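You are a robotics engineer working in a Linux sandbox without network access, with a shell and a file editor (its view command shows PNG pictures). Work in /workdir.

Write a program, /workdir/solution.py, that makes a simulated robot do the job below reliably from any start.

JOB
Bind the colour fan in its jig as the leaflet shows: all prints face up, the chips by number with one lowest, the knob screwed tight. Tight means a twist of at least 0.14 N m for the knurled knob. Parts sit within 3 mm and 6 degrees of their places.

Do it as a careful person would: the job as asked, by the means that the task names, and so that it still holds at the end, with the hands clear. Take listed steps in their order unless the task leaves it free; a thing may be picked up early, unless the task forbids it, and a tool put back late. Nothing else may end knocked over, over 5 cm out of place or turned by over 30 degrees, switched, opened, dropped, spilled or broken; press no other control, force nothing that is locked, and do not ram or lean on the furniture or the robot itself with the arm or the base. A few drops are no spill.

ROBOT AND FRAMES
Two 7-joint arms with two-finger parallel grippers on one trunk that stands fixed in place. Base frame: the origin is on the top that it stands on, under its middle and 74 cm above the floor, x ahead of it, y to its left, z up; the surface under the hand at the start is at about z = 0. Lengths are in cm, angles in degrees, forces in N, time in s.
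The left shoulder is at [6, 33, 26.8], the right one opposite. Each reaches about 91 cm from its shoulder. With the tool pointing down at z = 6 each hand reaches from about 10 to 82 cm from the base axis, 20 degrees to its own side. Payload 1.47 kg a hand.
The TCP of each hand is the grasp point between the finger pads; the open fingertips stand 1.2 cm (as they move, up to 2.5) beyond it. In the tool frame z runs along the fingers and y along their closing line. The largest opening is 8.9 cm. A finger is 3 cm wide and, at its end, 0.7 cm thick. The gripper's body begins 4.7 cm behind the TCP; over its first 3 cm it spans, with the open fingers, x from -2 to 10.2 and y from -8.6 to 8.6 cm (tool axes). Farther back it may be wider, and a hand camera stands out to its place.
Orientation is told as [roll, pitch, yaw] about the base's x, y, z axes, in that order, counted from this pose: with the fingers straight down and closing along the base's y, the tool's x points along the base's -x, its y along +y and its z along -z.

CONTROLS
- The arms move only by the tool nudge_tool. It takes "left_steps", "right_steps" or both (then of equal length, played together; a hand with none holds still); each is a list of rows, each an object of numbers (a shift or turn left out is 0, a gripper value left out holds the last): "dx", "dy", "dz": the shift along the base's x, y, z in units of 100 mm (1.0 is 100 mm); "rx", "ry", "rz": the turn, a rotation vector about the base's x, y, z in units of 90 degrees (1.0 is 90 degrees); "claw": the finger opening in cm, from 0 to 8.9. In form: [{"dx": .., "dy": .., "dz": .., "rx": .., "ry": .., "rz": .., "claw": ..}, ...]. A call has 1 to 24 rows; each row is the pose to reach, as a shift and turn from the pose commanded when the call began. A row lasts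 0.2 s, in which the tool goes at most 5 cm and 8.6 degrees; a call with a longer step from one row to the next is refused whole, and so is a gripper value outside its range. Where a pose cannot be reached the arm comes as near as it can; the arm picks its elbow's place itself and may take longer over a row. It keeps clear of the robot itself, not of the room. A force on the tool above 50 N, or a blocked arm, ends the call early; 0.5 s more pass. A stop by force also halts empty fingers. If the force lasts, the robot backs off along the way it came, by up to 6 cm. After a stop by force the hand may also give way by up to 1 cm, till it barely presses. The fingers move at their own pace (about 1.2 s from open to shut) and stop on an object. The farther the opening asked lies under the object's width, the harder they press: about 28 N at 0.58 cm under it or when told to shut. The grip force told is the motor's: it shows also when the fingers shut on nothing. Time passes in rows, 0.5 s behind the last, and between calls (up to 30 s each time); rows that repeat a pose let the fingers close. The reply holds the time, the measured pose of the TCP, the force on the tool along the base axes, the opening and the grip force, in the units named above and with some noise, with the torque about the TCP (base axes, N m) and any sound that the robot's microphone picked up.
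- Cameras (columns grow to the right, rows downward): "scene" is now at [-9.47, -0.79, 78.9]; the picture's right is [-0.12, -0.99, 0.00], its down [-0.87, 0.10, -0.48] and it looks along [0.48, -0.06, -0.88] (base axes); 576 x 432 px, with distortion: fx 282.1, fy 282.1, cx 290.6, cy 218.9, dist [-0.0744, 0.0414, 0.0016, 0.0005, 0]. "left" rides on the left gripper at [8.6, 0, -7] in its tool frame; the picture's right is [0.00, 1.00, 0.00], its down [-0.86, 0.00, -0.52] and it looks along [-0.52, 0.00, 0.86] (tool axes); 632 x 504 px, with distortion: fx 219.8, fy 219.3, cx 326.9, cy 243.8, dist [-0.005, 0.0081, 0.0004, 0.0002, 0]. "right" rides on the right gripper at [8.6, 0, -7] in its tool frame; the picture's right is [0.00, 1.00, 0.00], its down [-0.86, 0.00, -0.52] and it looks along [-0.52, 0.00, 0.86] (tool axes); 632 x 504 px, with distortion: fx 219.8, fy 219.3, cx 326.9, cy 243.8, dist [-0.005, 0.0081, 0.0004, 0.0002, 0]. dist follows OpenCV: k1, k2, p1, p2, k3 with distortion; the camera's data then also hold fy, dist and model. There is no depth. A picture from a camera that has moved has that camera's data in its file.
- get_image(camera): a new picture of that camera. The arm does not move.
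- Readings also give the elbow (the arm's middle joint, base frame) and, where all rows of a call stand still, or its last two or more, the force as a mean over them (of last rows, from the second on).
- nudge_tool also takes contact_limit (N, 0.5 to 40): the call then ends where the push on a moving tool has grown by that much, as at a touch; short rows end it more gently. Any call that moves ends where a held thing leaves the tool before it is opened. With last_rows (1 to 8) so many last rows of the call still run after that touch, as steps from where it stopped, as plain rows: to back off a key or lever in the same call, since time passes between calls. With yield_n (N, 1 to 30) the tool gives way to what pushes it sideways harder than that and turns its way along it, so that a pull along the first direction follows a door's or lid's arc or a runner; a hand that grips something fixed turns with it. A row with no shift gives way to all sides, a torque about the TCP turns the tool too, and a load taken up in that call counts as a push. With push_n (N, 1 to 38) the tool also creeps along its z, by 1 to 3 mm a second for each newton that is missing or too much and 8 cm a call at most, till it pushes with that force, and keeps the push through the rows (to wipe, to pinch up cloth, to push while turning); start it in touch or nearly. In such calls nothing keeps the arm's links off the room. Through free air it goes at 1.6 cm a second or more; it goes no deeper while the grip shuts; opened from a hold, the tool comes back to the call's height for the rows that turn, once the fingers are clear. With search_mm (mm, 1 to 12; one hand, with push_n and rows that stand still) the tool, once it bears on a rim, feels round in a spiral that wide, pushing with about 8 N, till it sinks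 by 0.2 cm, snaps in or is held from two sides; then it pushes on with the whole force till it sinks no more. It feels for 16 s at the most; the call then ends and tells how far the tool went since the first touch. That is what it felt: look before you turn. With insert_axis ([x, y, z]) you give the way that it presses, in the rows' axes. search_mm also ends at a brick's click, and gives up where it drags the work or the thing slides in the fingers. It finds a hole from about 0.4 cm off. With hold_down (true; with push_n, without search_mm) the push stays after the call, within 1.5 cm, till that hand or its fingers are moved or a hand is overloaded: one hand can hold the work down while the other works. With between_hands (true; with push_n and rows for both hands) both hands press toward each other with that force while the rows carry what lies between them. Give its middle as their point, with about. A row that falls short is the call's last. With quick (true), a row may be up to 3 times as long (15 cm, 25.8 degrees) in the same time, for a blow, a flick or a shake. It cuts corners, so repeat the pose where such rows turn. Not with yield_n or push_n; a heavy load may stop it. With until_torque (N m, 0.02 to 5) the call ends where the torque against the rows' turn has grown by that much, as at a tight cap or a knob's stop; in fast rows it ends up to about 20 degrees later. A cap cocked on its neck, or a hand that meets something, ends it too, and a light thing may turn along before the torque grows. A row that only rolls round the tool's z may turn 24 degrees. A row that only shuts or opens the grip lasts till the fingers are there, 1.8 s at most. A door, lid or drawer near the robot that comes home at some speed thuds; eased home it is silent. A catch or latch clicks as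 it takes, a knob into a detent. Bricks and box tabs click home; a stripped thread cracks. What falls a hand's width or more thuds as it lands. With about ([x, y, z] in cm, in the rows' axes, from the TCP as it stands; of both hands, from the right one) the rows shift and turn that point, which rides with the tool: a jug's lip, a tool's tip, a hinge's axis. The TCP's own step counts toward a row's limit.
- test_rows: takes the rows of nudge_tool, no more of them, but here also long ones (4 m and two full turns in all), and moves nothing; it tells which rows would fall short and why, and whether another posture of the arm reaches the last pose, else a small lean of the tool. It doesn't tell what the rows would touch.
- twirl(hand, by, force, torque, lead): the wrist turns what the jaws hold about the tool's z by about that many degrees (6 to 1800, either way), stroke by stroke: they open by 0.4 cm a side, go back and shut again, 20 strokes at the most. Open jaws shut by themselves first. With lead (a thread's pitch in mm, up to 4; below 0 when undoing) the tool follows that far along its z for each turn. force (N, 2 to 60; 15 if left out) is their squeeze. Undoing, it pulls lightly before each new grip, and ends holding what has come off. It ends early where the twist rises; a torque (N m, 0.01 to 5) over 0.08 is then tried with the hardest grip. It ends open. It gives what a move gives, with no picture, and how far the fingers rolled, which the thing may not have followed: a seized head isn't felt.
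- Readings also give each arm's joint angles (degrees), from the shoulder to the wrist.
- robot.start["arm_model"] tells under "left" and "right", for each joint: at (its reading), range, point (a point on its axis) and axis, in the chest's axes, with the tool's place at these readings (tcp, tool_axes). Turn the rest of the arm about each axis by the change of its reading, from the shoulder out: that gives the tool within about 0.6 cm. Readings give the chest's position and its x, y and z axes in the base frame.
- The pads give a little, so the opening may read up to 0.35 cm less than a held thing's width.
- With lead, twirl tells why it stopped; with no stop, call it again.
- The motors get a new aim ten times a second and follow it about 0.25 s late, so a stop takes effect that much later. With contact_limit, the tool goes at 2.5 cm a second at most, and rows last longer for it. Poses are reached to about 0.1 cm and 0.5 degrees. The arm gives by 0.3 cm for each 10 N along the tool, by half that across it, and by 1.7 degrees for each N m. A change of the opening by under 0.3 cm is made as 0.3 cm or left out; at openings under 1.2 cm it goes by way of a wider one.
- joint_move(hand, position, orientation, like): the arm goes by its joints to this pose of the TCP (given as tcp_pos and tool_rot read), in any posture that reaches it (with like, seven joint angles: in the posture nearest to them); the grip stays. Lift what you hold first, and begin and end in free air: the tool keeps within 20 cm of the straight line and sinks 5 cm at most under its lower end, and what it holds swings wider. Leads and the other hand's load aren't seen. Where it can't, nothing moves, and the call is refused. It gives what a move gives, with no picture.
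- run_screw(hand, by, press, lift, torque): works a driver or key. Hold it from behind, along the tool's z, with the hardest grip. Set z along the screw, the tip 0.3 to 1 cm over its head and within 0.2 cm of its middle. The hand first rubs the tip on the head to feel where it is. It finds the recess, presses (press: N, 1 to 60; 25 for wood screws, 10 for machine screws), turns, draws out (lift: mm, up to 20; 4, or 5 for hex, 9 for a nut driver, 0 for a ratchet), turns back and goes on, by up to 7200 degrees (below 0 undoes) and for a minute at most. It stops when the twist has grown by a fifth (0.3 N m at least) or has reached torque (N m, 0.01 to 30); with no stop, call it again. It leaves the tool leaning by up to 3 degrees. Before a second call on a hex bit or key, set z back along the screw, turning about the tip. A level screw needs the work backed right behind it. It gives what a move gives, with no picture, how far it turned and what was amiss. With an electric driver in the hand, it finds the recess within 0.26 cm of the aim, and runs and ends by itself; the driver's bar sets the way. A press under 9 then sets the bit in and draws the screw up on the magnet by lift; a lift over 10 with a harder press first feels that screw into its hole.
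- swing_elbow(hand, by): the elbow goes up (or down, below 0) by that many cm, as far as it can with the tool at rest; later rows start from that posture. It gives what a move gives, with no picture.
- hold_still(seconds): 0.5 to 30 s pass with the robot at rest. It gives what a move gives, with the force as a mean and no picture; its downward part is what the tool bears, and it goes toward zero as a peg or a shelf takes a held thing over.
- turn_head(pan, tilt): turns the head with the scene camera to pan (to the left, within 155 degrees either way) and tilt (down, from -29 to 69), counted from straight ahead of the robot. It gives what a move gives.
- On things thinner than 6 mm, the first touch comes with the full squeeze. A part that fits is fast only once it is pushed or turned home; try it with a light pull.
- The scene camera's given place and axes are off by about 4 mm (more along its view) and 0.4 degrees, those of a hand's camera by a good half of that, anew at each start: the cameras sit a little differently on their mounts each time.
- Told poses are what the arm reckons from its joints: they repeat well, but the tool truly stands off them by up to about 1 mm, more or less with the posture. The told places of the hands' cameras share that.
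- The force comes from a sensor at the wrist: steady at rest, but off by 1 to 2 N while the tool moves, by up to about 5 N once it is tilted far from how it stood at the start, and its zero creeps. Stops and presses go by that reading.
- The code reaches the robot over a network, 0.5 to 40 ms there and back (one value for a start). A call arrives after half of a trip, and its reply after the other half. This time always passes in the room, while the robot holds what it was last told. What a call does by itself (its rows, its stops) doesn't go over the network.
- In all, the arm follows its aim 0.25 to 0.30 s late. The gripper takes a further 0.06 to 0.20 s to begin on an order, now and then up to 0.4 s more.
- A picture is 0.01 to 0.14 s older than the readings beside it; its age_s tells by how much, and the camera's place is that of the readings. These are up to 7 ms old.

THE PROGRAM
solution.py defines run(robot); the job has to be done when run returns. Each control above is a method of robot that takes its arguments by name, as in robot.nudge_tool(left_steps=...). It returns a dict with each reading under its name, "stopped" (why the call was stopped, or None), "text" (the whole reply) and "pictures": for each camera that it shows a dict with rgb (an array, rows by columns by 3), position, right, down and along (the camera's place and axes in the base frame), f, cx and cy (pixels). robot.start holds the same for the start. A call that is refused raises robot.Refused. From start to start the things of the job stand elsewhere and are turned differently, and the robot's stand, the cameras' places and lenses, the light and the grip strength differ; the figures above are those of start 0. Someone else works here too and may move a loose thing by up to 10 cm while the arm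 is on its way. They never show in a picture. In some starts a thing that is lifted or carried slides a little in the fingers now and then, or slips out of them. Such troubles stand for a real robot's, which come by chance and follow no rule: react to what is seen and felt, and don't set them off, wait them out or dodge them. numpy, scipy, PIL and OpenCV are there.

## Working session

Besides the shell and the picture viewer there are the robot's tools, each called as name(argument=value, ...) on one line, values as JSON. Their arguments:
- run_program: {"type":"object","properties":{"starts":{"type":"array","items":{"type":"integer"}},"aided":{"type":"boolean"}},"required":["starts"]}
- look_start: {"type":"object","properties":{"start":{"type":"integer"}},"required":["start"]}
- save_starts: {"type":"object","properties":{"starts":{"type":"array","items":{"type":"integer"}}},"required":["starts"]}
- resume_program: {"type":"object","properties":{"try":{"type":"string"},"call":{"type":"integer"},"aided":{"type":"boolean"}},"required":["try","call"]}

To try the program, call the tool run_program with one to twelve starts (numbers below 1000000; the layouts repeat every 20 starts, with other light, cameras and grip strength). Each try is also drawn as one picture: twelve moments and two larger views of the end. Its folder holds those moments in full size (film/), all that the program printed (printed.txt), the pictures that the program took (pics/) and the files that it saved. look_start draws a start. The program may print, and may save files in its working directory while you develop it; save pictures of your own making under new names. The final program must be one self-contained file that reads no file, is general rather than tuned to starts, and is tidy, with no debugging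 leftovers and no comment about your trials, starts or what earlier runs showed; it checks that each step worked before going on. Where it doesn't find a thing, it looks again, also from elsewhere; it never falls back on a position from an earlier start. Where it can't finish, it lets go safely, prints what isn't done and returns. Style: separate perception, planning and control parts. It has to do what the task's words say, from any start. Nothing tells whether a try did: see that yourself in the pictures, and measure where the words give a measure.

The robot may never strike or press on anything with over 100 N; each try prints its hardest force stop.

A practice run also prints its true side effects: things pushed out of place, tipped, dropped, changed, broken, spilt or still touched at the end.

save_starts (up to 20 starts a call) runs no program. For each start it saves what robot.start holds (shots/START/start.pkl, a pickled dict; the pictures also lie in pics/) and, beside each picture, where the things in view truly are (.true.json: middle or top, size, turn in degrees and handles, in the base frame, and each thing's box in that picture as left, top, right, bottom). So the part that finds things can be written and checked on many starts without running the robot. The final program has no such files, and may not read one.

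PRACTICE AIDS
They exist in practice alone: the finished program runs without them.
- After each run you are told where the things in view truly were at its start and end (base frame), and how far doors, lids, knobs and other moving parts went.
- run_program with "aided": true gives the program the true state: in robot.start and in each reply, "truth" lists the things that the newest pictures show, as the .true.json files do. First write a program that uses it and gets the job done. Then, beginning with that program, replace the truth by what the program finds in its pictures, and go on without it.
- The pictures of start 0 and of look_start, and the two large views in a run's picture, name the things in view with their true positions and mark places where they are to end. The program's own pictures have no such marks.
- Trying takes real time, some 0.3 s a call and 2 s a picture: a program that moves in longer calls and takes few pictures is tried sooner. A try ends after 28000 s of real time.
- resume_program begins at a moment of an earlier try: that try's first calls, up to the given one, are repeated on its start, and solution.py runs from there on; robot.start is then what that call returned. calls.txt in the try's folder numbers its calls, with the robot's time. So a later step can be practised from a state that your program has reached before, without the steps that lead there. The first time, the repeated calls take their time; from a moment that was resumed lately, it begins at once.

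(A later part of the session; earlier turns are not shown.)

```bash
cd /workdir; cat src/00_head.py src/10_geometry.py src/50_arm.py src/70_hand.py
```

```text
"""Binds the colour fan: post, back cover, chips 1 to 12, title cover, washer, knob."""

from contextlib import suppress
from functools import cached_property
from itertools import chain, product

import cv2
import numpy as np
from scipy.optimize import least_squares
from scipy.spatial.transform import Rotation

# All lengths are in cm, angles in degrees.

# The gripper: openings, and how far the fingertips then stand beyond the TCP.
FINGER_ARC = ((0.0, 2.0, 3.6, 5.0, 6.0, 7.0, 8.9), (2.48, 2.53, 2.47, 2.31, 2.13, 1.9, 1.26))
PAD_WIDTH, PAD_TIP = 3.0, 2.5

# Heights of what a part can rest on.
TABLE_TOP, PLATE_TOP, RACK_TOP, WASHER_REST, RAIL_TOP = 0.0, 1.0, 1.2, 1.9, 2.0

# The jig, from the middle of its plate with x toward the guides.
POCKET_X, POCKET_FLOOR, BED_TOP, GUIDE_X, GUIDE_TOP = -4.25, 1.5, 2.0, 4.2, 6.0
STRIP_X, LEAFLET_X = -0.25, 20.5

# The parts.
STRIP_WIDTH, STRIP_HOLE_X, CHIP_THICKNESS, COVER_THICKNESS = 3.6, -4.0, 0.24, 0.3
POST_HEAD, POST_HEAD_HEIGHT, POST_WIDTH, POST_SHOULDER, POST_LENGTH = 1.6, 0.4, 0.8, 4.4, 5.5
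WASHER_WIDTH, WASHER_THICKNESS, HOLE_WIDTH = 2.2, 0.4, 0.9
KNOB_WIDTH, KNOB_HEIGHT, THREAD_PITCH_MM = 2.4, 1.35, 1.25
POST_TOP = POCKET_FLOOR + POST_LENGTH

# Heights of the TCP on its way and of the underside of what it carries; limits of the arms.
TRAVEL_HEIGHT, CARRY_HEIGHT = 14.0, 7.8
JOINT_SLACK, LEFT_LIMIT, TRUNK_RADIUS = 6.0, 51.0, 11.0

# The places (ahead of the jig and to either side of it) from which the table is searched.
OVERVIEWS = ((-3, 21), (6, 25), (9, 0), (11, 14), (-7, 12), (-7, 33), (13, 36), (3, 45))

# The twist (N m) that the knob is tightened with; 0.14 counts as tight.
KNOB_TWIST = 0.2

# How often a part is handled before the job is given up; the push (N) with which it is dragged, and at which that ends.
ATTEMPTS, DRAG_FORCE, DRAG_LIMIT = 24, 4.0, 16.0

# The change of colour per pixel that makes a clear edge; how much larger a strip looks than it is.
EDGE_STRENGTH, EDGE_BLOOM = 4.0, 0.035

WOOD, STEEL, PAPER, INK = (130, 104, 78), (165, 163, 163), (228, 228, 228), (45, 46, 48)
CREAM, STRIPE_GREEN, PLATE_BLUE = (232, 220, 178), (60, 102, 92), (92, 103, 112)
CHIP_COLOURS = ((173, 55, 52), (210, 114, 55), (221, 187, 46), (62, 116, 68), (48, 132, 139), (58, 80, 164),
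                (91, 62, 132), (214, 141, 169), (112, 80, 62), (89, 91, 98), (166, 169, 178), (217, 219, 223))

# The numbers on the chips' labels, in cells of 0.15 cm.
NUMBERS = """
......++.... ....++++.... ....+++..... .....++++... ...++++++... .....++.....
....+##+.... ...+####+... ...+####+... ....+###+... ...#####+... ...+####+...
....###+.... ...###+##... ...##+##+... ....+###+... ...##++++... ...##++##...
....+##+.... ...##++##... ...##.+##... ....####+... ...##+...... ...##+.#+...
.....+#+.... ...##++##... .....+##+... ....#+##+... ...#####.... ...##+......
.....+##.... ......+#+... .....+##.... ...+#+##+... ...##+##+... ...##+##+...
.....+##.... .....+##+... .....+##+... ...+#.##+... ...++.+##... ...######...
.....+##.... .....##+.... ......+#+... ...##.##+... ......+##... ...##++##...
.....+##.... ....+#+..... ...##.+##... ...##+##+... ...##.+##... ...##++##...
.....+#+.... ...+##+..... ...##.+#+... ..+######... ...##++##... ...##++##...
.....+#+.... ...#####+... ...#####+... ...+++##+... ...#####+... ...#####+...
.....+#+.... ...######... ...+###+.... ......+#+... ...+####.... ...+####+...
...++++++... .....++..... .....++..... ..++...+++.. ...+++..++.. ..++...++...
...######... ...+####+... ....####+... .+##+.####+. ..+##+.+##.. .+##..####+.
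...+++###... ...##+###... ...+##+#+... +###++##+##. .+###++###.. +###++##+##.
......##+... ...##.+##... ...##+.##... ++##+##+.##. .++##+++##.. ++##++#+.##+
.....+##.... ...##++#+... ...##+.##... ..##+##+.##. ...##+.+##.. ..##++#+.##+
.....##+.... ...+####+... ...##++##... ..##+##+.##. ...##+.+##.. ..##+...+##.
.....##+.... ...#####+... ...+#####... ..##+##+.##. ...##+.+##.. ..##....##+.
....+##..... ...##.+##... ....+++##... ..##+##+.##. ...##+.+##.. ..##...+##..
....##+..... ...##.+##... .......##... ..##+##+.##. ...##+.+##.. ..##..+##...
....##+..... ...##++##... ...+#++##... ..##+##+.##. ...##+.+##.. ..##+.##+...
...+##+..... ...#####+... ...+####+... ..##++#####. ...##+.+##.. ..##.+##+++.
...+##...... ....####.... ....####.... ..##+.+###+. ...##+.+##.. ..##.+#####+
"""


# =============================================================================
# Geometry
# =============================================================================

UP = np.array([0.0, 0.0, 1.0])
TOOL_DOWN = np.diag([-1.0, 1.0, -1.0])


def unit(v):
    v = np.asarray(v, float)
    return v / np.maximum(np.linalg.norm(v, axis=-1, keepdims=True), 1e-9)


def frame(position=(0, 0, 0), axes=None):
    """A 4 x 4 pose."""
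    pose = np.eye(4)
    pose[:3, 3] = position
    if axes is not None:
        pose[:3, :3] = axes
    return pose


def spin(x=0.0, y=0.0, z=0.0):
    """The rotation matrix of a rotation vector in degrees."""
    return cv2.Rodrigues(np.radians([float(x), float(y), float(z)]))[0]


def level(x, y, z, heading=0.0):
    return frame((x, y, z), spin(z=heading))


def offset(values):
    """The pose of a shift (three values) and a rotation vector (three values)."""
    return frame(values[:3], spin(*values[3:6]))


def shifted(pose, by):
    return frame(pose[:3, 3] + by, pose[:3, :3])


def raised(pose, height):
    return frame((pose[0, 3], pose[1, 3], height), pose[:3, :3])


def apply(pose, points):
    return np.asarray(points, float) @ pose[:3, :3].T + pose[:3, 3]


def lowest(pose, points):
    return float(apply(pose, points)[:, 2].min())


def inverse(pose):
    return frame(-pose[:3, 3] @ pose[:3, :3], pose[:3, :3].T)


def turn_between(a, b):
    """The rotation vector (degrees, base axes) that turns pose a into pose b."""
    return Rotation.from_matrix(b[:3, :3] @ a[:3, :3].T).as_rotvec(degrees=True)


def distance(a, b):
    return float(np.linalg.norm(a[:3, 3] - b[:3, 3]))


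def between(a, b, share):
    return frame(a[:3, 3] + share * (b[:3, 3] - a[:3, 3]),
                 spin(*(share * turn_between(a, b))) @ a[:3, :3])


def heading(pose):
    return bearing(pose[:3, 0])


def tilt(pose):
    return float(np.degrees(np.arccos(np.clip(pose[2, 2], -1, 1))))


def bearing(vector):
    return float(np.degrees(np.arctan2(vector[1], vector[0])))


def wrapped(angle, period=360.0):
    return (angle + period / 2) % period - period / 2


def tool_axes(yaw, lean=0.0):
    """Fingers down. The camera stands toward `yaw`; with `lean` the wrist leans toward it."""
    return spin(z=yaw + 180) @ spin(y=-lean) @ TOOL_DOWN


def box(xs, ys, zs):
    return np.array([(x, y, z) for x in xs for y in ys for z in zs], float)


def fingertip_depth(opening):
    """How far the fingertips stand beyond the TCP; they move on arcs."""
    return float(np.interp(opening, *FINGER_ARC))


# =============================================================================
# Planning: postures, paths and grasps
# =============================================================================

class Arm:
    """The kinematics of one arm."""

    def __init__(self, model, chest):
        self.rest = np.array(model["at"], float)
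        self.limits = np.array(model["range"], float)
        self.points = apply(chest, model["point"])
        self.axes = unit(np.array(model["axis"]) @ chest[:3, :3].T)
        u, _, vt = np.linalg.svd(np.array(model["tool_axes"]).T)
        self.tool = chest @ frame(model["tcp"], u @ vt)
        self.shoulder = self.points[0]

    def chain(self, angles):
        """The tool's pose, and a point and the direction of each joint's axis."""
        moved, points, axes = np.eye(4), [], []
        for point, axis, change in zip(self.points, self.axes, angles - self.rest):
            points.append(apply(moved, point))
            axes.append(moved[:3, :3] @ axis)
            turn = spin(*(axis * change))
            moved = moved @ frame(point - turn @ point, turn)
        return moved @ self.tool, np.array(points), np.array(axes)

    def approach(self, angles, pose, rounds, free=slice(None)):
        """The least change of the free joints that brings the tool to a pose, and the miss."""
        angles = np.array(angles, float)
        for _ in range(rounds):
            tool, points, axes = self.chain(angles)
            miss = np.r_[pose[:3, 3] - tool[:3, 3], 20 * np.radians(turn_between(tool, pose))]
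            slopes = np.r_[np.cross(axes, tool[:3, 3] - points).T, 20 * axes.T][:, free]
            step = np.degrees(slopes.T @ np.linalg.solve(slopes @ slopes.T + 0.05 * np.eye(6), miss))
            angles[free] += step * min(1.0, 25 / max(np.abs(step).max(), 1e-6))
        return angles, distance(self.chain(angles)[0], pose)

    def twist(self, pose):
        """How far the camera's side of the tool is turned from straight out."""
        return wrapped(heading(pose) - bearing(pose[:3, 3] - self.shoulder))

    def posture(self, pose, swivel=0.0):
        """Joint angles for a pose with the elbow up, or None."""
        sense = self.axes[0, 2]
        seed = [sense * bearing(pose[:3, 3] - self.shoulder), -10, swivel, 130, 0, 55, -sense * self.twist(pose)]
        angles, miss = self.approach(seed, pose, 9, [0, 1, 3, 4, 5, 6])
        angles[6] = wrapped(angles[6])
        return angles if miss < 0.2 else None

    def follow(self, angles, poses):
        """The postures that the arm takes along a path of poses, or None."""
        postures = []
        for pose in poses:
            angles, miss = self.approach(angles, pose, 2)
            if miss > 0.5:
                return None
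            postures.append(angles)
        return postures

    def slack(self, angles):
        """The degrees left to the nearest joint limit."""
        return float(min((angles - self.limits[:, 0]).min(), (self.limits[:, 1] - angles).min()))

    def left_extent(self, angles):
        """How far to the left the arm's housings reach."""
        _, points, axes = self.chain(angles)
        caps = [points[k, 1] + max(0, 14.3 * axes[k, 1]) + 4.4 * np.sqrt(1 - axes[k, 1] ** 2) for k in (1, 3)]
        return max(*caps, points[6, 1] + 6)


def path_through(start, waypoints, stride, swing):
    """Poses along straight legs, at most `stride` cm and `swing` degrees apart."""
    poses = []
    for goal in waypoints:
        count = max(distance(start, goal) / stride, np.linalg.norm(turn_between(start, goal)) / swing)
        count = max(int(np.ceil(count - 1e-6)), 1)
        poses += [between(start, goal, (k + 1) / count) for k in range(count)]
        start = goal
    return poses


# =============================================================================
# Control: one hand
# =============================================================================

class Mishap(Exception):
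    """Something went wrong that another attempt may set right."""


class Miss(Mishap):
    """The fingers did not get hold of a part."""


class Unfinished(Exception):
    """The job cannot be finished."""


class Hand:
    """An arm with its gripper and camera. `readings` is shared and always the newest.

    `held` is the pose of the held part in the tool frame, `jig` the jig's pose as this arm finds it.
    """

    def __init__(self, robot, side, readings):
        self.robot, self.side, self.readings = robot, side, readings
        chest = frame(readings["chest position"], np.array(readings["chest axes"]).T)
        self.arm = Arm(readings["arm_model"][side], chest)
        self.camera = inverse(self.pose) @ View(readings["pictures"][side]).told
        self.mount = np.eye(4)
        self.jig = self.held = self.held_width = self.taken_at = None

    def read(self, name):
        return np.array(self.readings[f"{self.side}_{name}"], float)

    @property
    def pose(self):
        turn = Rotation.from_euler("xyz", self.read("tool_rot"), degrees=True).as_matrix()
        return frame(self.read("tcp_pos"), turn @ TOOL_DOWN)

    @property
    def opening(self):
        return float(self.read("finger_gap"))

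    @property
    def angles(self):
        return self.read("joint angles")

    def call(self, control, **arguments):
        try:
            reply = getattr(self.robot, control)(**arguments)
        except self.robot.Refused as refusal:
            raise Mishap(f"the {self.side} arm refused a move ({refusal})") from refusal
        self.readings.update(reply)
        return reply

    def look(self):
        view = View(self.robot.get_image(camera=self.side)["pictures"][self.side], self.mount)
        return view.ride_on(view.told @ inverse(self.camera), self.opening)

    def move(self, *waypoints, stride=3.5, **options):
        """Goes straight through the waypoints; returns why it was stopped, or None."""
        poses = path_through(self.pose, waypoints, stride, 8.0)
        poses.append(poses[-1])
        for first in range(0, len(poses), 24):
            start = self.pose
            rows = [dict(zip(("dx", "dy", "dz", "rx", "ry", "rz"),
                             np.r_[(pose[:3, 3] - start[:3, 3]) / 10, turn_between(start, pose) / 90].tolist()))
                    for pose in poses[first:first + 24]]
            stopped = self.call("nudge_tool", **{f"{self.side}_steps": rows}, **options)["stopped"]
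            if self.held is not None and not self.holds():
                raise Mishap("it slipped out of the fingers")
            if stopped:
                return stopped
        return None

    def is_at(self, pose, within):
        return distance(self.pose, pose) < within and np.linalg.norm(turn_between(self.pose, pose)) < 6 * within

    def go(self, *waypoints):
        """A move through free air."""
        if all(self.is_at(pose, 0.15) for pose in waypoints):
            return
        for way in (waypoints, waypoints[-1:]):
            if self.move(*way):
                raise Mishap(f"the {self.side} hand was stopped on its way")
            if self.is_at(waypoints[-1], 0.5):
                return
        raise Mishap(f"the {self.side} hand fell short of its place")

    def press(self, *waypoints, stride=0.12, force=3):
        """A slow move that ends at a touch; tells whether it did."""
        return bool(self.move(*waypoints, stride=stride, contact_limit=force))

    def draw(self, shifts):
        """Draws the fingertips along, bearing on what is under them, until something holds them up."""
        self.move(self.pose, self.pose, self.pose, push_n=DRAG_FORCE)
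        for shift in shifts:
            count = int(np.ceil(np.linalg.norm(shift) / 7 - 0.02))
            for _ in range(count):
                if self.move(shifted(self.pose, shift / count), stride=0.32, push_n=DRAG_FORCE, contact_limit=DRAG_LIMIT):
                    return

    def swing_to(self, pose, angles):
        """Goes by the joints to a pose, in the posture given."""
        if self.is_at(pose, 0.5) and np.abs(self.angles - angles).max() < 5:
            return
        turn = Rotation.from_matrix(pose[:3, :3] @ TOOL_DOWN).as_euler("xyz", degrees=True)
        if self.call("joint_move", hand=self.side, position=pose[:3, 3].tolist(),
                     orientation=turn.tolist(), like=angles.tolist())["stopped"]:
            raise Mishap(f"the {self.side} arm was stopped on its way")

    def set_opening(self, opening):
        if abs(opening - self.opening) > 0.15:
            self.call("nudge_tool", **{f"{self.side}_steps": [{"claw": float(opening)}, {}]})

    def grip(self, pose, width):
        """Shuts on the part at a pose, which the fingers centre between them."""
        self.set_opening(width - 0.45 if width > 1.5 else 0.0)
        self.held_width, self.taken_at = width, pose
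        if not self.holds():
            self.set_opening(max(self.opening, width) + 1.2)
            raise Miss("the fingers did not get hold of it")
        self.held = inverse(self.pose) @ pose
        self.held[1, 3] = 0.0

    def holds(self):
        return abs(self.opening - self.held_width) < 0.25 and self.read("finger_force") > 3

    def release(self, opening):
        self.held = None
        self.set_opening(opening)
```

```bash
cd /workdir; cat src/80_job.py
```

```text
# =============================================================================
# Control: the job
# =============================================================================

class Job:
    """Takes the steps in order, each with a check and with further attempts."""

    def __init__(self, robot):
        self.robot = robot
        self.readings = dict(robot.start)
        self.left, self.right = (Hand(robot, side, self.readings) for side in ("left", "right"))
        self.steps = assembly_steps()
        self.done = 0
        self.room = None
        self.busy = None
        self.overviews = {}
        self.last_seen = None

    def run(self):
        self.prepare()
        for step in self.steps[self.done:]:
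            log('=========', step.part.name); checkpoint(self)  #dev
            self.install(step)
            self.room.add(step)
            self.done += 1

    def prepare(self):
        self.room = Room(self.find_jig())
        self.park(self.left)
        for hand, side in ((self.right, -1), (self.left, 1)):
            self.calibrate(hand)
            for x, y in OVERVIEWS[:2]:
                self.overview(x, y * side)

    # ---- moving about ----

    def hands_for(self, point):
        """The hands that may go to a point, the nearer first."""
        aside = point[1] - self.room.jig[1, 3]
        hands = (self.left, self.right) if aside > 4 else (self.right, self.left)
        return hands if abs(aside) < 12 else hands[:1]

    def park(self, hand):
        side = 1 if hand is self.left else -1
        pose = frame((self.room.jig[0, 3] + 3, self.room.jig[1, 3] + 31 * side, 16), tool_axes(0))
        self.swing(hand, pose, self.room.posture_for(hand.arm, [pose], hand.opening))
        self.busy = None

    def swing(self, hand, pose, angles):
        """Takes an empty hand to a pose by way of the posture above it."""
        if angles is None:
            raise Mishap(f"the {hand.side} hand has no way to its place")
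        hand.go(aloft(hand.pose))
        if not self.room.swing_is_clear(hand.arm, hand.angles, angles, hand.opening):
            back = [shifted(aloft(end), (-6, 0, 10)) for end in (hand.pose, pose)]
            hand.go(back[0])
            hand.swing_to(back[1], hand.arm.follow(angles, path_through(aloft(pose), back[1:], 4.0, 15.0))[-1])
        hand.swing_to(aloft(pose), angles)
        hand.go(pose)

    def travel(self, hand, pose, angles):
        if self.busy not in (None, hand):
            self.park(self.busy)
        self.busy = hand
        self.swing(hand, pose, angles)

    def look_from(self, point, yaws, hands=None):
        """A picture with the TCP at a point and the camera toward the first yaw that can be had."""
        for hand, yaw, lean in product(hands or self.hands_for(point), yaws, (0, 15)):
            pose = frame(point, tool_axes(yaw, lean))
            angles = self.room.posture_for(hand.arm, [pose], hand.opening)
            if angles is not None:
                self.travel(hand, pose, angles)
                return hand.look()
        return None

    # ---- finding things ----

    def find_jig(self):
        def pictures():
            yield from (View(self.readings["pictures"][camera]) for camera in ("right", "left", "scene"))
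            for hand, x, y in ((self.left, 30, 24), (self.right, 28, -8), (self.right, 22, -20), (self.left, 24, 16)):
                pose = frame((x, y, 30), tool_axes(0))
                hand.swing_to(pose, hand.arm.posture(pose, 30 if hand is self.left else 0))
                yield hand.look()
        for view in pictures():
            pose, quality = best_of(Jig().find(view))
            log('jig', pose, quality)  #dev
            if quality > 0.75:
                return pose
        raise Mishap("the jig is not to be seen")

    def calibrate(self, hand):
        """Learns from the empty jig how the hand's camera sits, and where the jig is for this arm."""
        jig, views = self.room.jig, []
        for yaw, x, height in ((0, 0, 20), (0, -1, 11), (65, -2, 12), (-65, -2, 12), (0, -4, 9.5)):
            views.append(self.look_from(apply(jig, (x, 0, height)), yaws_near(heading(jig) + yaw, 20), [hand]))
            if len(views) == 1:
                jig, _ = Jig().fit(views, jig, doubt=0.6, tries=12)
        hand.mount, hand.jig, quality = Jig().calibrate(views, jig)
        log('CALIB', hand.side, hand.mount, hand.jig, quality)  #dev
        if quality < 0.6:
            raise Mishap(f"the {hand.side} camera does not make out the jig")
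        self.room.jig = hand.jig

    def overview(self, x, y):
        """A picture from over a place (from the jig), which is kept for the search of later parts."""
        view = self.look_from(apply(self.room.jig, (x, y, 17)), yaws_near(0, 90))
        if view is not None:
            self.overviews[x, y] = view
        return view

    def guesses(self, part):
        """Poses at which a part may be, the likeliest first, each with whether it is plainly seen there."""
        if self.last_seen is not None:
            yield self.last_seen, False
        places = [(x, y * side) for x, y in OVERVIEWS for side in ((-1, 1) if y else (1,))]
        at_hand = list(self.overviews.values()) if self.last_seen is None else []
        for views in chain([at_hand], ([self.overview(*place)] for place in places)):
            doubtful = []
            for rest, view in product(part.rests, filter(None, views)):
                pose, quality = best_of(part.find(view, rest))
                log('locate', part.name, view.number, pose, quality)  #dev
                if quality > 0.7:
                    yield pose, rest == RAIL_TOP and self.last_seen is None
                elif quality > part.likely:
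                    doubtful.append((pose, quality))
            if doubtful:
                yield best_of(doubtful)[0], False
        for y, x in product((0, -10, 10, -20, 20, -30, 30, -40, 40), (3, -5, 12)):
            yield self.room.jig @ level(x, y, RAIL_TOP), False

    def locate(self, part):
        """How a part lies. Only one that is plainly seen on its rails needs no closer look."""
        searched = []
        for guess, plain in self.guesses(part):
            if plain:
                return guess
            if all(distance(guess, other) > 3 for other in searched):
                searched.append(guess)
                pose, quality = self.inspect(part, guess)
                if quality > part.likely and distance(pose, raised(guess, pose[2, 3])) > 3.5:
                    pose, quality = self.inspect(part, pose)
                if quality > part.sure:
                    return pose
        raise Unfinished(f"the {part.name} is not to be found")

    def inspect(self, part, guess):
        """The pose of a part near a guess, by pictures from several sides, and its quality."""
        point = np.r_[guess[:2, 3], np.clip(guess[2, 3], RACK_TOP, BED_TOP + 3) + part.look_height]
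        views = list(filter(None, [self.look_from(point, yaws_near(yaw, 35)) for yaw in (70, -70, 0)]))
        if not views:
            return guess, 0.0
        pose, quality = part.survey(views, guess)
        log('inspect', part.name, guess, '->', pose, quality)  #dev
        return part.bedded(views, pose, self.room.rests(part, pose)), quality

    # ---- one step ----

    def install(self, step):
        """Looks at the part before each attempt. If it can't be taken where it lies, it is dragged."""
        self.last_seen = pose = None
        misses = drags = 0
        for attempt in range(ATTEMPTS):
            try:
                before, pose = pose, self.locate(step.part)
                self.last_seen = pose
                if step.drops_home and step.is_home(self.room.jig, pose):
                    return
                if before is not None and distance(before, pose) > 1.5:
                    misses = drags = 0
                if misses < 2 + drags:
                    if self.put_in(step, pose, attempt):
                        return
                    if self.turn(step, pose, misses):
                        continue
                drags += 1
                self.drag(step, pose, drags - 1)
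            except Mishap as mishap:
                print(f"{step.part.name}: {mishap}")
                log('MISHAP', step.part.name, str(mishap))  #dev
                misses += isinstance(mishap, Miss)
                self.recover(step)
        raise Unfinished(f"the {step.part.name} could not be put in place")

    def recover(self, step):
        """Frees the busy hand, and notes where its part is to be looked for."""
        hand = self.busy
        if hand is None or hand.held is None:
            return
        with suppress(Mishap):
            if hand.holds():
                self.put_back(step, hand)
        pose, hand.held = hand.pose @ hand.held, None
        seat = step.place(hand.jig, step.seat)
        if distance(raised(pose, 0), raised(seat, 0)) < 1:
            self.last_seen = seat
        else:
            self.last_seen = raised(between(pose, hand.taken_at, 3 / max(distance(pose, hand.taken_at), 3)), RAIL_TOP)
        hand.set_opening(max(hand.opening, step.width + 1.2))

    def put_back(self, step, hand):
        """Lowers what the hand holds to where it was taken."""
        above = shifted(hand.taken_at @ inverse(hand.held), UP)
        hand.move(*self.way(step, hand, above))
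        hand.press(shifted(above, -1.3 * UP))

    def way(self, step, hand, goal):
        return self.room.way(hand.arm, hand.pose, goal, apply(hand.held, step.part.hull), step.opening)

    def fetch(self, step, hand, pose, take, leave):
        """Takes the part with the tool at `take`, if the arm can go on to `leave`; tells whether it can."""
        if not all(self.room.is_clear(tool, step.opening) for tool in (take, leave)):
            return False
        way = self.room.way(hand.arm, take, leave, apply(inverse(take) @ pose, step.part.hull), step.opening)
        angles = self.room.posture_for(hand.arm, [take, *way], step.opening)
        if angles is None:
            return False
        log('fetch', hand.side, pose, 'take', take, 'leave', leave)  #dev
        hand.set_opening(step.opening)
        self.travel(hand, shifted(take, 4.5 * UP), angles)
        fitted, quality = step.part.refit([hand.look()], pose)
        log('confirm', step.part.name, pose, '->', fitted, quality)  #dev
        if quality < step.part.likely:
            raise Mishap("it is not where it was seen")
        correction = level(*fitted[:2, 3], 0, turn_between(pose, fitted)[2]) @ level(*-pose[:2, 3], 0)
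        self.take(hand, correction @ pose, correction @ take, step.width)
        return True

    def put_in(self, step, pose, attempt):
        """Takes the part to its place, if it lies fit for that; tells whether it did."""
        for hand, (variant, grip) in product(self.hands_for(pose[:3, 3]), step.grasps(pose, attempt)):
            if self.fetch(step, hand, variant, variant @ grip, step.place(hand.jig, step.seat + 0.6) @ grip):
                if isinstance(step, KnobStep):
                    self.unscrew(step, hand)
                self.insert(step, hand)
                self.last_seen = step.place(hand.jig, step.seat)
                if isinstance(step, KnobStep):
                    self.tighten(hand)
                self.check(step, hand)
                return True
        return False

    def turn(self, step, pose, attempt):
        """Puts the part down at a free spot so that it lies better, if it can be taken; tells whether it did."""
        for (take, leave), hand in product(step.transfers(pose, self.room, attempt), self.hands_for(pose[:3, 3])):
            if self.fetch(step, hand, pose, take, leave):
                hand.go(*self.way(step, hand, shifted(leave, UP)))
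                hand.press(shifted(leave, -0.4 * UP))
                self.last_seen = hand.pose @ hand.held
                hand.release(step.opening)
                hand.go(shifted(hand.pose, 5 * UP))
                return True
        return False

    def drag(self, step, pose, attempt):
        """Bears lightly on the part with the fingertips and draws it to where it may be taken."""
        for route, press, hand in product(rolled(self.room.escapes(pose), attempt), step.presses(pose),
                                          self.hands_for(pose[:3, 3])):
            way = [shifted(press, shift) for shift in np.cumsum([np.zeros(3), *route], 0)]
            angles = self.room.posture_for(hand.arm, way, 0.0)
            if angles is not None:
                log('drag', hand.side, press, np.array(route)[:, :2])  #dev
                hand.set_opening(0.0)
                self.travel(hand, shifted(press, UP * (np.ptp(apply(pose, step.part.hull)[:, 2]) + 0.5)), angles)
                hand.press(shifted(press, -0.5 * UP), stride=0.25)
                hand.draw(route)
                self.last_seen = shifted(pose, (hand.pose[:3, 3] - press[:3, 3]) * (1, 1, 0))
                hand.go(shifted(hand.pose, 3 * UP))
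                hand.set_opening(step.opening)
                return

    def take(self, hand, pose, tool, width):
        """Goes down around a part and grips it. The fingertips sink as they shut: if they have met
        the ground, that presses them on it, and keeps them from riding up over a thin part."""
        hand.go(shifted(tool, UP * max(1.6, RAIL_TOP + 0.8 - fingertip_height(tool))))
        hand.press(tool, stride=0.2)
        if hand.pose[2, 3] > tool[2, 3] + 0.5:
            raise Miss("something is in the way of the fingers")
        hand.grip(pose, width)

    def insert(self, step, hand):
        """Carries the held part over its place and lowers it there."""
        def tool_at(underside, aside=(0, 0)):
            return step.place(hand.jig, underside) @ level(*aside, 0) @ inverse(hand.held)
        hand.go(*self.way(step, hand, tool_at(step.entry + 0.6)))
        for count, aside in enumerate(step.probes):
            view = self.gauge(step, hand)
            if isinstance(step, PostStep) and count == 0:
                hand.jig = Jig().aim(view, hand.jig)
            if self.lower(step, hand, tool_at(step.entry + 0.35, aside), tool_at(step.seat)[2, 3]):
                return
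            early = apply(hand.pose @ hand.held, step.eye)[2] - step.entry
            if early > 0.15:
                # The part has slid down in the fingers.
                hand.held = inverse(hand.pose) @ shifted(hand.pose @ hand.held, -early * UP)
            hand.go(shifted(hand.pose, 0.7 * UP))
            hand.go(tool_at(step.entry + 0.6))
        raise Mishap("it does not go down in its place")

    def lower(self, step, hand, start, height):
        """Lowers the tool from a pose to a height; tells whether the held part went in."""
        hand.go(start)
        eye = apply(hand.held, step.eye)
        start = shifted(hand.pose, apply(start, eye) - apply(hand.pose, eye))
        low = raised(start, height)
        low = shifted(low, UP * max(0.0, self.room.stack_top + 0.1 - fingertip_height(low)))
        if not self.room.is_clear(low, hand.opening):
            raise Mishap("it has slid too far in the fingers")
        entered = raised(start, max(low[2, 3], start[2, 3] - 1.8))
        if not hand.press(start, entered) and entered[2, 3] > low[2, 3]:
            hand.press(low, stride=0.3, force=7)
        log('insert', 'underside', apply(hand.pose, eye)[2], 'short', hand.pose[2, 3] - low[2, 3], inverse(hand.jig @ level(POCKET_X, 0, 0)) @ hand.pose @ hand.held @ level(POCKET_X - step.x, 0, 0))  #dev
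        return hand.pose[2, 3] < low[2, 3] + 0.2 or apply(hand.pose, eye)[2] < step.caught

    def gauge(self, step, hand):
        """Measures how the part sits in the fingers; returns the picture."""
        view = hand.look()
        pose, quality = step.part.in_hand(view, hand.pose @ hand.held)
        log('gauge', inverse(hand.pose @ hand.held) @ pose, quality)  #dev
        if quality < step.part.likely:
            raise Mishap("it is not seen in the fingers")
        hand.held = inverse(hand.pose) @ pose
        return view

    def check(self, step, hand):
        """Lets go, and looks whether the part lies in its place."""
        hand.release(step.opening)
        hand.go(shifted(hand.pose, UP * (POST_TOP + 1.0 - fingertip_height(hand.pose))))
        seat = step.place(hand.jig, step.seat)
        pose, quality = step.part.seated([hand.look()], seat)
        log('check', inverse(seat) @ pose, quality)  #dev
        if quality < step.part.likely or not step.is_home(hand.jig, pose):
            pose, quality = self.inspect(step.part, seat)
        if quality < step.part.likely or not step.is_home(hand.jig, pose):
            raise Mishap("it does not lie in its place")

    # ---- the knob ----

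    def unscrew(self, step, hand):
        """Frees the held knob from the post, if that is where it was taken."""
        if distance(hand.taken_at, step.place(hand.jig, step.seat)) < 1.3:
            hand.call("twirl", hand=hand.side, by=-1800, lead=-THREAD_PITCH_MM, force=30)

    def tighten(self, hand):
        """Screws the knob down until two calls in a row end at the full twist."""
        hand.held, tight = None, 0
        for _ in range(8):
            reply = hand.call("twirl", hand=hand.side, by=720, torque=KNOB_TWIST, lead=THREAD_PITCH_MM, force=15)
            tight = tight + 1 if "torque" in (reply["stopped"] or "") else 0
            if tight == 2:
                return
            hand.go(frame(apply(hand.jig, (POCKET_X, 0, hand.pose[2, 3])), tool_axes(heading(hand.pose))))
        raise Mishap("it does not come tight")

    # ---- the end ----

    def finish(self):
        """Leaves both hands empty and clear of the work."""
        if self.busy is not None:
            self.recover(self.steps[min(self.done, len(self.steps) - 1)])
            self.park(self.busy)


def run(robot):
    job = Job(robot)
    try:
        job.run()
        print("The fan is bound and the knob is tight.")
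    except (Mishap, Unfinished) as trouble:
        print(f"Stopped: {trouble}. Not done: {', '.join(step.part.name for step in job.steps[job.done:])}.")
    try:
        job.finish()
    except Mishap as trouble:
        print(f"The hands could not be parked: {trouble}.")
```

```bash
cd /workdir; cat src/55_plan.py
```

```text
def lattice(*spans, step=1.0):
    return box(*(np.linspace(low, high, int(np.ceil(abs(high - low) / step)) + 1) for low, high in spans))


class Room:
    """What stands in the way of the grippers, and the ways that keep clear of it."""

    def __init__(self, jig):
        self.jig = jig
        self.stack_top = BED_TOP
        self.post_top = BED_TOP

    def add(self, step):
        """Notes that a part is in its place."""
        self.post_top = POST_TOP
        if isinstance(step, StripStep):
            self.stack_top = step.seat + step.part.base

    def blocks(self):
        """Boxes as (frame, lowest corner, highest corner), with their margins."""
        leaflet = self.jig @ frame((LEAFLET_X, 0, 0), spin(y=30))
        return [(self.jig, (3.35, -2.9, 0), (5.1, 2.9, GUIDE_TOP + 0.3)),
                (self.jig, (-7.5, -5.5, -1), (7.5, 5.5, PLATE_TOP - 0.35)),
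                (self.jig, (-5.8, -1.8, 0), (5.3, 1.8, self.stack_top - 0.15)),
                (self.jig, (POCKET_X - 0.6, -0.6, 0), (POCKET_X + 0.6, 0.6, self.post_top)),
                (leaflet, (-1.5, -21.5, -2), (12, 25, 32))]

    def is_clear(self, tool, opening):
        half, tip = opening / 2, fingertip_depth(opening)
        finger = np.vstack([lattice((-1.5, 1.5), (half, half + 0.7), (tip - 3.7, tip)),
                            lattice((-1.5, 1.5), (half + 0.2, half + 2.6), (tip - 5.4, tip - 3.3))])
        body = apply(tool, np.vstack([lattice((-2, 3.75), (-half - 4.2, half + 4.2), (-7.7, -4.7)),
                                      lattice((3.75, 10.5), (-2.5, 2.5), (-10.5, -4.7)),
                                      lattice((-4, 4), (-5, 5), (-26, -8), step=2.0)]))
        points = np.vstack([body, apply(tool, finger), apply(tool, finger * (1, -1, 1))])
        return body[:, 2].min() > RAIL_TOP + 0.8 and np.hypot(*body.T[:2]).min() > TRUNK_RADIUS and not any(
            ((local > low) & (local < high)).all(-1).any()
            for pose, low, high in self.blocks() for local in [apply(inverse(pose), points)])

    def way(self, arm, start, goal, load, opening):
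        """Up, across and down: round the leaflet, and turning the way that does not wind up the wrist.

        `load` lists the corners of what is carried, in the tool frame.
        """
        height = CARRY_HEIGHT + max(pose[2, 3] - lowest(pose, load) for pose in (start, goal))
        first, last = aloft(start, height), aloft(goal, height)
        middle = between(first, last, 0.5)
        if abs(wrapped(arm.twist(middle) - (arm.twist(first) + arm.twist(last)) / 2)) > 90:
            middle = frame(middle[:3, 3], spin(z=180) @ middle[:3, :3])
        for bow in (0, 4, 8, 12):
            way = [first, shifted(middle, -bow * self.jig[:3, 0]), last, goal]
            if all(self.is_clear(pose, opening) for pose in path_through(first, way[1:3], 4.0, 15.0)):
                break
        return way

    def allows(self, arm, angles, waypoints, opening):
        """Whether the arm can go from a posture straight through the waypoints."""
        poses = path_through(arm.chain(angles)[0], waypoints, 4.0, 15.0)
        postures = arm.follow(angles, poses)
        return (postures is not None
                and all(arm.slack(q) > JOINT_SLACK and arm.left_extent(q) < LEFT_LIMIT for q in postures)
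                and all(self.is_clear(pose, opening) for pose in poses))

    def posture_for(self, arm, waypoints, opening):
        """A posture at travel height from which the arm can go through the waypoints, or None."""
        if all(self.is_clear(pose, opening) for pose in waypoints):
            for swivel in (30, 15, 45) if arm.shoulder[1] > 0 else (0, -25):
                angles = arm.posture(aloft(waypoints[0]), swivel)
                if angles is not None and self.allows(arm, angles, waypoints, opening):
                    return angles
        return None

    def swing_is_clear(self, arm, start, end, opening):
        return all(self.is_clear(arm.chain(angles)[0], opening) for angles in np.linspace(start, end, 16)[1:-1])

    def rests(self, part, pose):
        """The heights of what may be under a part."""
        x, y, _ = apply(inverse(self.jig), pose[:3, 3])
        return (PLATE_TOP, POCKET_FLOOR, self.stack_top) if abs(x) < 7.5 and abs(y) < 5.5 else part.rests

    def spots(self):
        """Places between the jig and the leaflet where a part may be put down, with x toward the hand's camera."""
        return [self.jig @ level(12.5, y, 0, yaw) for y in (0, -3, 3) for yaw in (90, -90, 60, -60, 120, -120, 0, 180)]

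    def perches(self):
        """Places where a strip lies across the stack."""
        return [self.jig @ level(x, 0, self.stack_top, yaw) for x in (-0.2, -1.0, -1.7) for yaw in (90, -90)]

    def escapes(self, pose):
        """Routes, as shifts one after the other, that may drag a part free. From beside the jig
        the best one leads past the guides to the bare table ahead; elsewhere it leads down the part's slope."""
        x, y, _ = apply(inverse(self.jig), pose[:3, 3])
        ahead, outward = self.jig[:3, 0], self.jig[:3, 1] * np.sign(y)
        downhill = pose[:3, 2] * np.sign(pose[2, 2]) * (1, 1, 0)
        routes = [[3 * unit(downhill)]] if np.linalg.norm(downhill) > 0.15 else []
        if x < 10 and abs(y) < 10:
            lane = max(abs(y), 5.0)
            out = [(lane - abs(y)) * outward, (12 - x) * ahead, (3.5 - lane) * outward]
            return [out, out[:2], [-6 * ahead], *routes, [(8 - abs(y)) * outward]]
        return routes + [[-3 * outward], [3 * outward], [-3 * ahead], [3 * ahead]]


def aloft(pose, height=TRAVEL_HEIGHT):
    return raised(pose, max(pose[2, 3], height))


def pinch(point, yaw=0.0, lean=0.0):
    """The tool's pose with the fingertips' middle over a point and their lowest corner level with it."""
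    axes = tool_axes(yaw, lean)
    return frame(point + UP * PAD_WIDTH / 2 * abs(np.sin(np.radians(lean))) - PAD_TIP * axes[:, 2], axes)


def fingertip_height(tool):
    return lowest(tool, box((-PAD_WIDTH / 2, PAD_WIDTH / 2), (0,), (PAD_TIP,)))


def yaws_near(yaw, step):
    return [yaw + turn for turn in sorted(range(step - 180, 181, step), key=abs)]


def rolled(choices, by):
    """The choices with the first few moved to the end, so that each attempt begins with another."""
    choices = list(choices)
    by %= max(len(choices), 1)
    return choices[by:] + choices[:by]


class Step:
    """How one part is taken and where it goes.

    `seat` is the height of the part's underside in the jig, `entry` that of the first thing it has to pass
    on its way down, and `caught` that from which it can only go home. `eye` is the point of its underside
    that goes over the pocket. `probes` are the shifts with which it is offered, one after the other.
    `drops_home` tells whether it is well placed even if it has fallen there.
    """

    x, entry, caught, drops_home = POCKET_X, POST_TOP, POCKET_FLOOR + POST_SHOULDER - 0.25, True
    probes = 0.2 * np.array([(0, 0), (0, 0), (1, 0), (-1, 0), (0, 1), (0, -1)])

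    def __init__(self, part, width, seat):
        self.part, self.width, self.seat = part, width, seat
        self.opening = width + 1.5
        self.eye = POCKET_X - self.x, 0, -part.base

    def place(self, jig, underside):
        return jig @ level(self.x, 0, underside + self.part.base)

    def is_home(self, jig, pose):
        miss = inverse(self.place(jig, self.seat)) @ pose
        return np.linalg.norm(miss[:2, 3]) < 0.35 and abs(miss[2, 3]) < 0.3 and tilt(miss) < 5

    def grasps(self, pose, attempt):
        """Pairs of the part's pose and the tool's pose in it, fit to put it in its place; the best first."""
        for yaw in rolled((0, 90, -45, 45, -90, 180, 135, -135), attempt) if tilt(pose) < 12 else ():
            yield level(*pose[:3, 3], yaw), pinch((0, 0, self.reach - self.part.base))

    def turns(self, pose, room):
        """Ways to make the part lie better: the tool's pose to take it, its lean to let it go, and spots for that."""
        return ()

    def transfers(self, pose, room, attempt):
        """Pairs of tool poses, to take the part by one of its turns and to let it go."""
        for take, lean, spots in rolled(self.turns(pose, room), attempt):
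            for spot in spots:
                leave = frame(axes=tool_axes(heading(spot), lean))
                part = leave @ inverse(take) @ pose
                underside = min(lowest(part, self.part.hull), fingertip_height(leave))
                yield take, shifted(leave, spot[:3, 3] - (*part[:2, 3], underside))

    def presses(self, pose):
        """Poses of the shut fingers that bear on the part, as low as they may come when they drag it."""
        corners = apply(pose, self.part.hull)
        for yaw in yaws_near(0, 90):
            yield pinch(np.r_[corners.mean(0)[:2], corners[:, 2].min() + 0.3], yaw)


class StripStep(Step):
    x = STRIP_X

    def __init__(self, strip, seat):
        super().__init__(strip, STRIP_WIDTH, seat)

    def is_home(self, jig, pose):
        return super().is_home(jig, pose) and abs(wrapped(heading(pose) - heading(jig))) < 5

    def grips(self, face, stations, leans):
        """Grips across a strip, in the frame of its upper face, that keep the lower finger off the ground.

        A leaning hand needs room under the strip. Higher than the rails, another strip may lie right
        beneath it, which the fingers have to leave out.
        """
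        slope, ground = abs(face[2, 1]), lowest(face, self.part.hull)
        for along, turn, lean in product(stations, (0, 180), leans):
            edge = lowest(face, box((along,), (-1.8, 1.8), (-self.part.base,)))
            has_room = edge > min(ground + 0.4, RAIL_TOP - 0.2)
            if slope < 0.7 and edge - 1.45 * slope > min(ground, RAIL_TOP) - 0.25 and (has_room or not lean):
                dip = min(0.35 + 0.02 * abs(lean), 0.68) if lean or edge < RAIL_TOP + 0.05 else 0.2
                yield pinch((along, 0, -self.part.base - dip), turn, lean), lean

    def grasps(self, pose, attempt):
        if pose[2, 2] > 0:
            for grip, _ in self.grips(pose, rolled((0.5, -0.7, 1.7), attempt), (0, 12, 20, 28, -15)):
                yield pose, grip

    def turns(self, pose, room):
        """A strip is moved to a free spot. One that is face down is stood on its end past upright, to fall over;
        to make room for that grip, it is laid across the stack."""
        face, spots = pose, room.spots()
        if pose[2, 2] < 0:
            face, spots = self.part.overturned(pose), room.perches()
            for along in (3.6, -3.6):
                for grip, _ in self.grips(face, (along,), (-55,)):
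                    if grip[0, 2] * along < 0:
                        yield face @ grip, 55, [spot @ level(-3.6, 0, 0) for spot in room.spots()]
        for grip, lean in self.grips(face, (0, 2, -2, 3.5, -3.5), (0, -20, 20)):
            yield face @ grip, lean, spots

    def presses(self, pose):
        """On the middle of its face, or nearer to its upper edge the more steeply it stands."""
        across = unit(np.cross(UP, pose[:3, 0]))
        best = STRIP_WIDTH / 2 * pose[2, 1] * pose[:3, 1] @ across
        middle = np.r_[pose[:2, 3], lowest(pose, self.part.hull) + self.part.base]
        for aside, turn in product(sorted(np.arange(-1.2, 1.3, 0.3), key=lambda y: abs(y - best)), (90, -90, 0, 180)):
            yield pinch(middle + aside * across, heading(pose) + turn)


class PostStep(Step):
    entry, caught, drops_home = BED_TOP, POCKET_FLOOR + 0.2, False
    probes = 0.1 * np.array([(0, 0), (0, 0), (1, 0), (-1, 0), (0, 1), (0, -1), (1, 1), (-1, -1), (1, -1), (-1, 1),
                             (2, 0), (-2, 0)])

    def __init__(self):
        super().__init__(Post(), POST_WIDTH, POCKET_FLOOR)
        self.opening = 3.0

    def grasps(self, pose, attempt):
        yaws = rolled(yaws_near(wrapped(heading(pose), 90), 90), attempt) if tilt(pose) < 10 else ()
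        for lean, yaw in product((0, 15), yaws):
            yield level(*pose[:3, 3], yaw), pinch((0, 0, 2.5), 0, lean)

    def turns(self, pose, room):
        """A fallen post is stood on its head if the hand can lean toward its tip, else moved to a free spot."""
        slope, tip = tilt(pose), bearing(pose[:3, 2])
        points = [apply(pose, (0, 0, along)) - 0.5 * UP for along in (3.4, 2.8, 4.0)]
        for point in points:
            yield pinch(point, tip, 23), max(23 - slope, -64), room.spots()
            yield pinch(point, tip + 180, -0.6 * slope), min(0.4 * slope, 34), room.spots()
        for point, yaw in product(points, (tip, tip + 180)):
            yield pinch(point, yaw), 0, room.spots()


class WasherStep(Step):
    reach = -0.1

    def __init__(self, seat):
        super().__init__(Washer(), WASHER_WIDTH, seat)


class KnobStep(Step):
    reach, caught, drops_home = 0.25, POST_TOP - 0.2, False

    def __init__(self, seat):
        super().__init__(Knob(), KNOB_WIDTH, seat)

    def turns(self, pose, room):
        """The hand takes the knob leaning one way and lets it go leaning the other; it then tips onto
        the nearest face. One that lies upside down comes to lie on its side first."""
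        slope = tilt(pose)
        lean, aside = (22, -0.2) if slope > 135 else (12, 0.95)
        for yaw in yaws_near(0, 30) if slope > 168 else [bearing(pose[:3, 2])]:
            tips = np.r_[pose[:2, 3], lowest(pose, self.part.hull) + 0.15] + spin(z=yaw) @ (aside, 0, 0)
            yield pinch(tips, yaw, lean), max(lean - slope, -58), room.spots()


def assembly_steps():
    steps, height = [PostStep()], BED_TOP
    for strip in Strip.in_order():
        steps.append(StripStep(strip, height))
        height += strip.base
    return steps + [WasherStep(height), KnobStep(height + WASHER_THICKNESS)]
```

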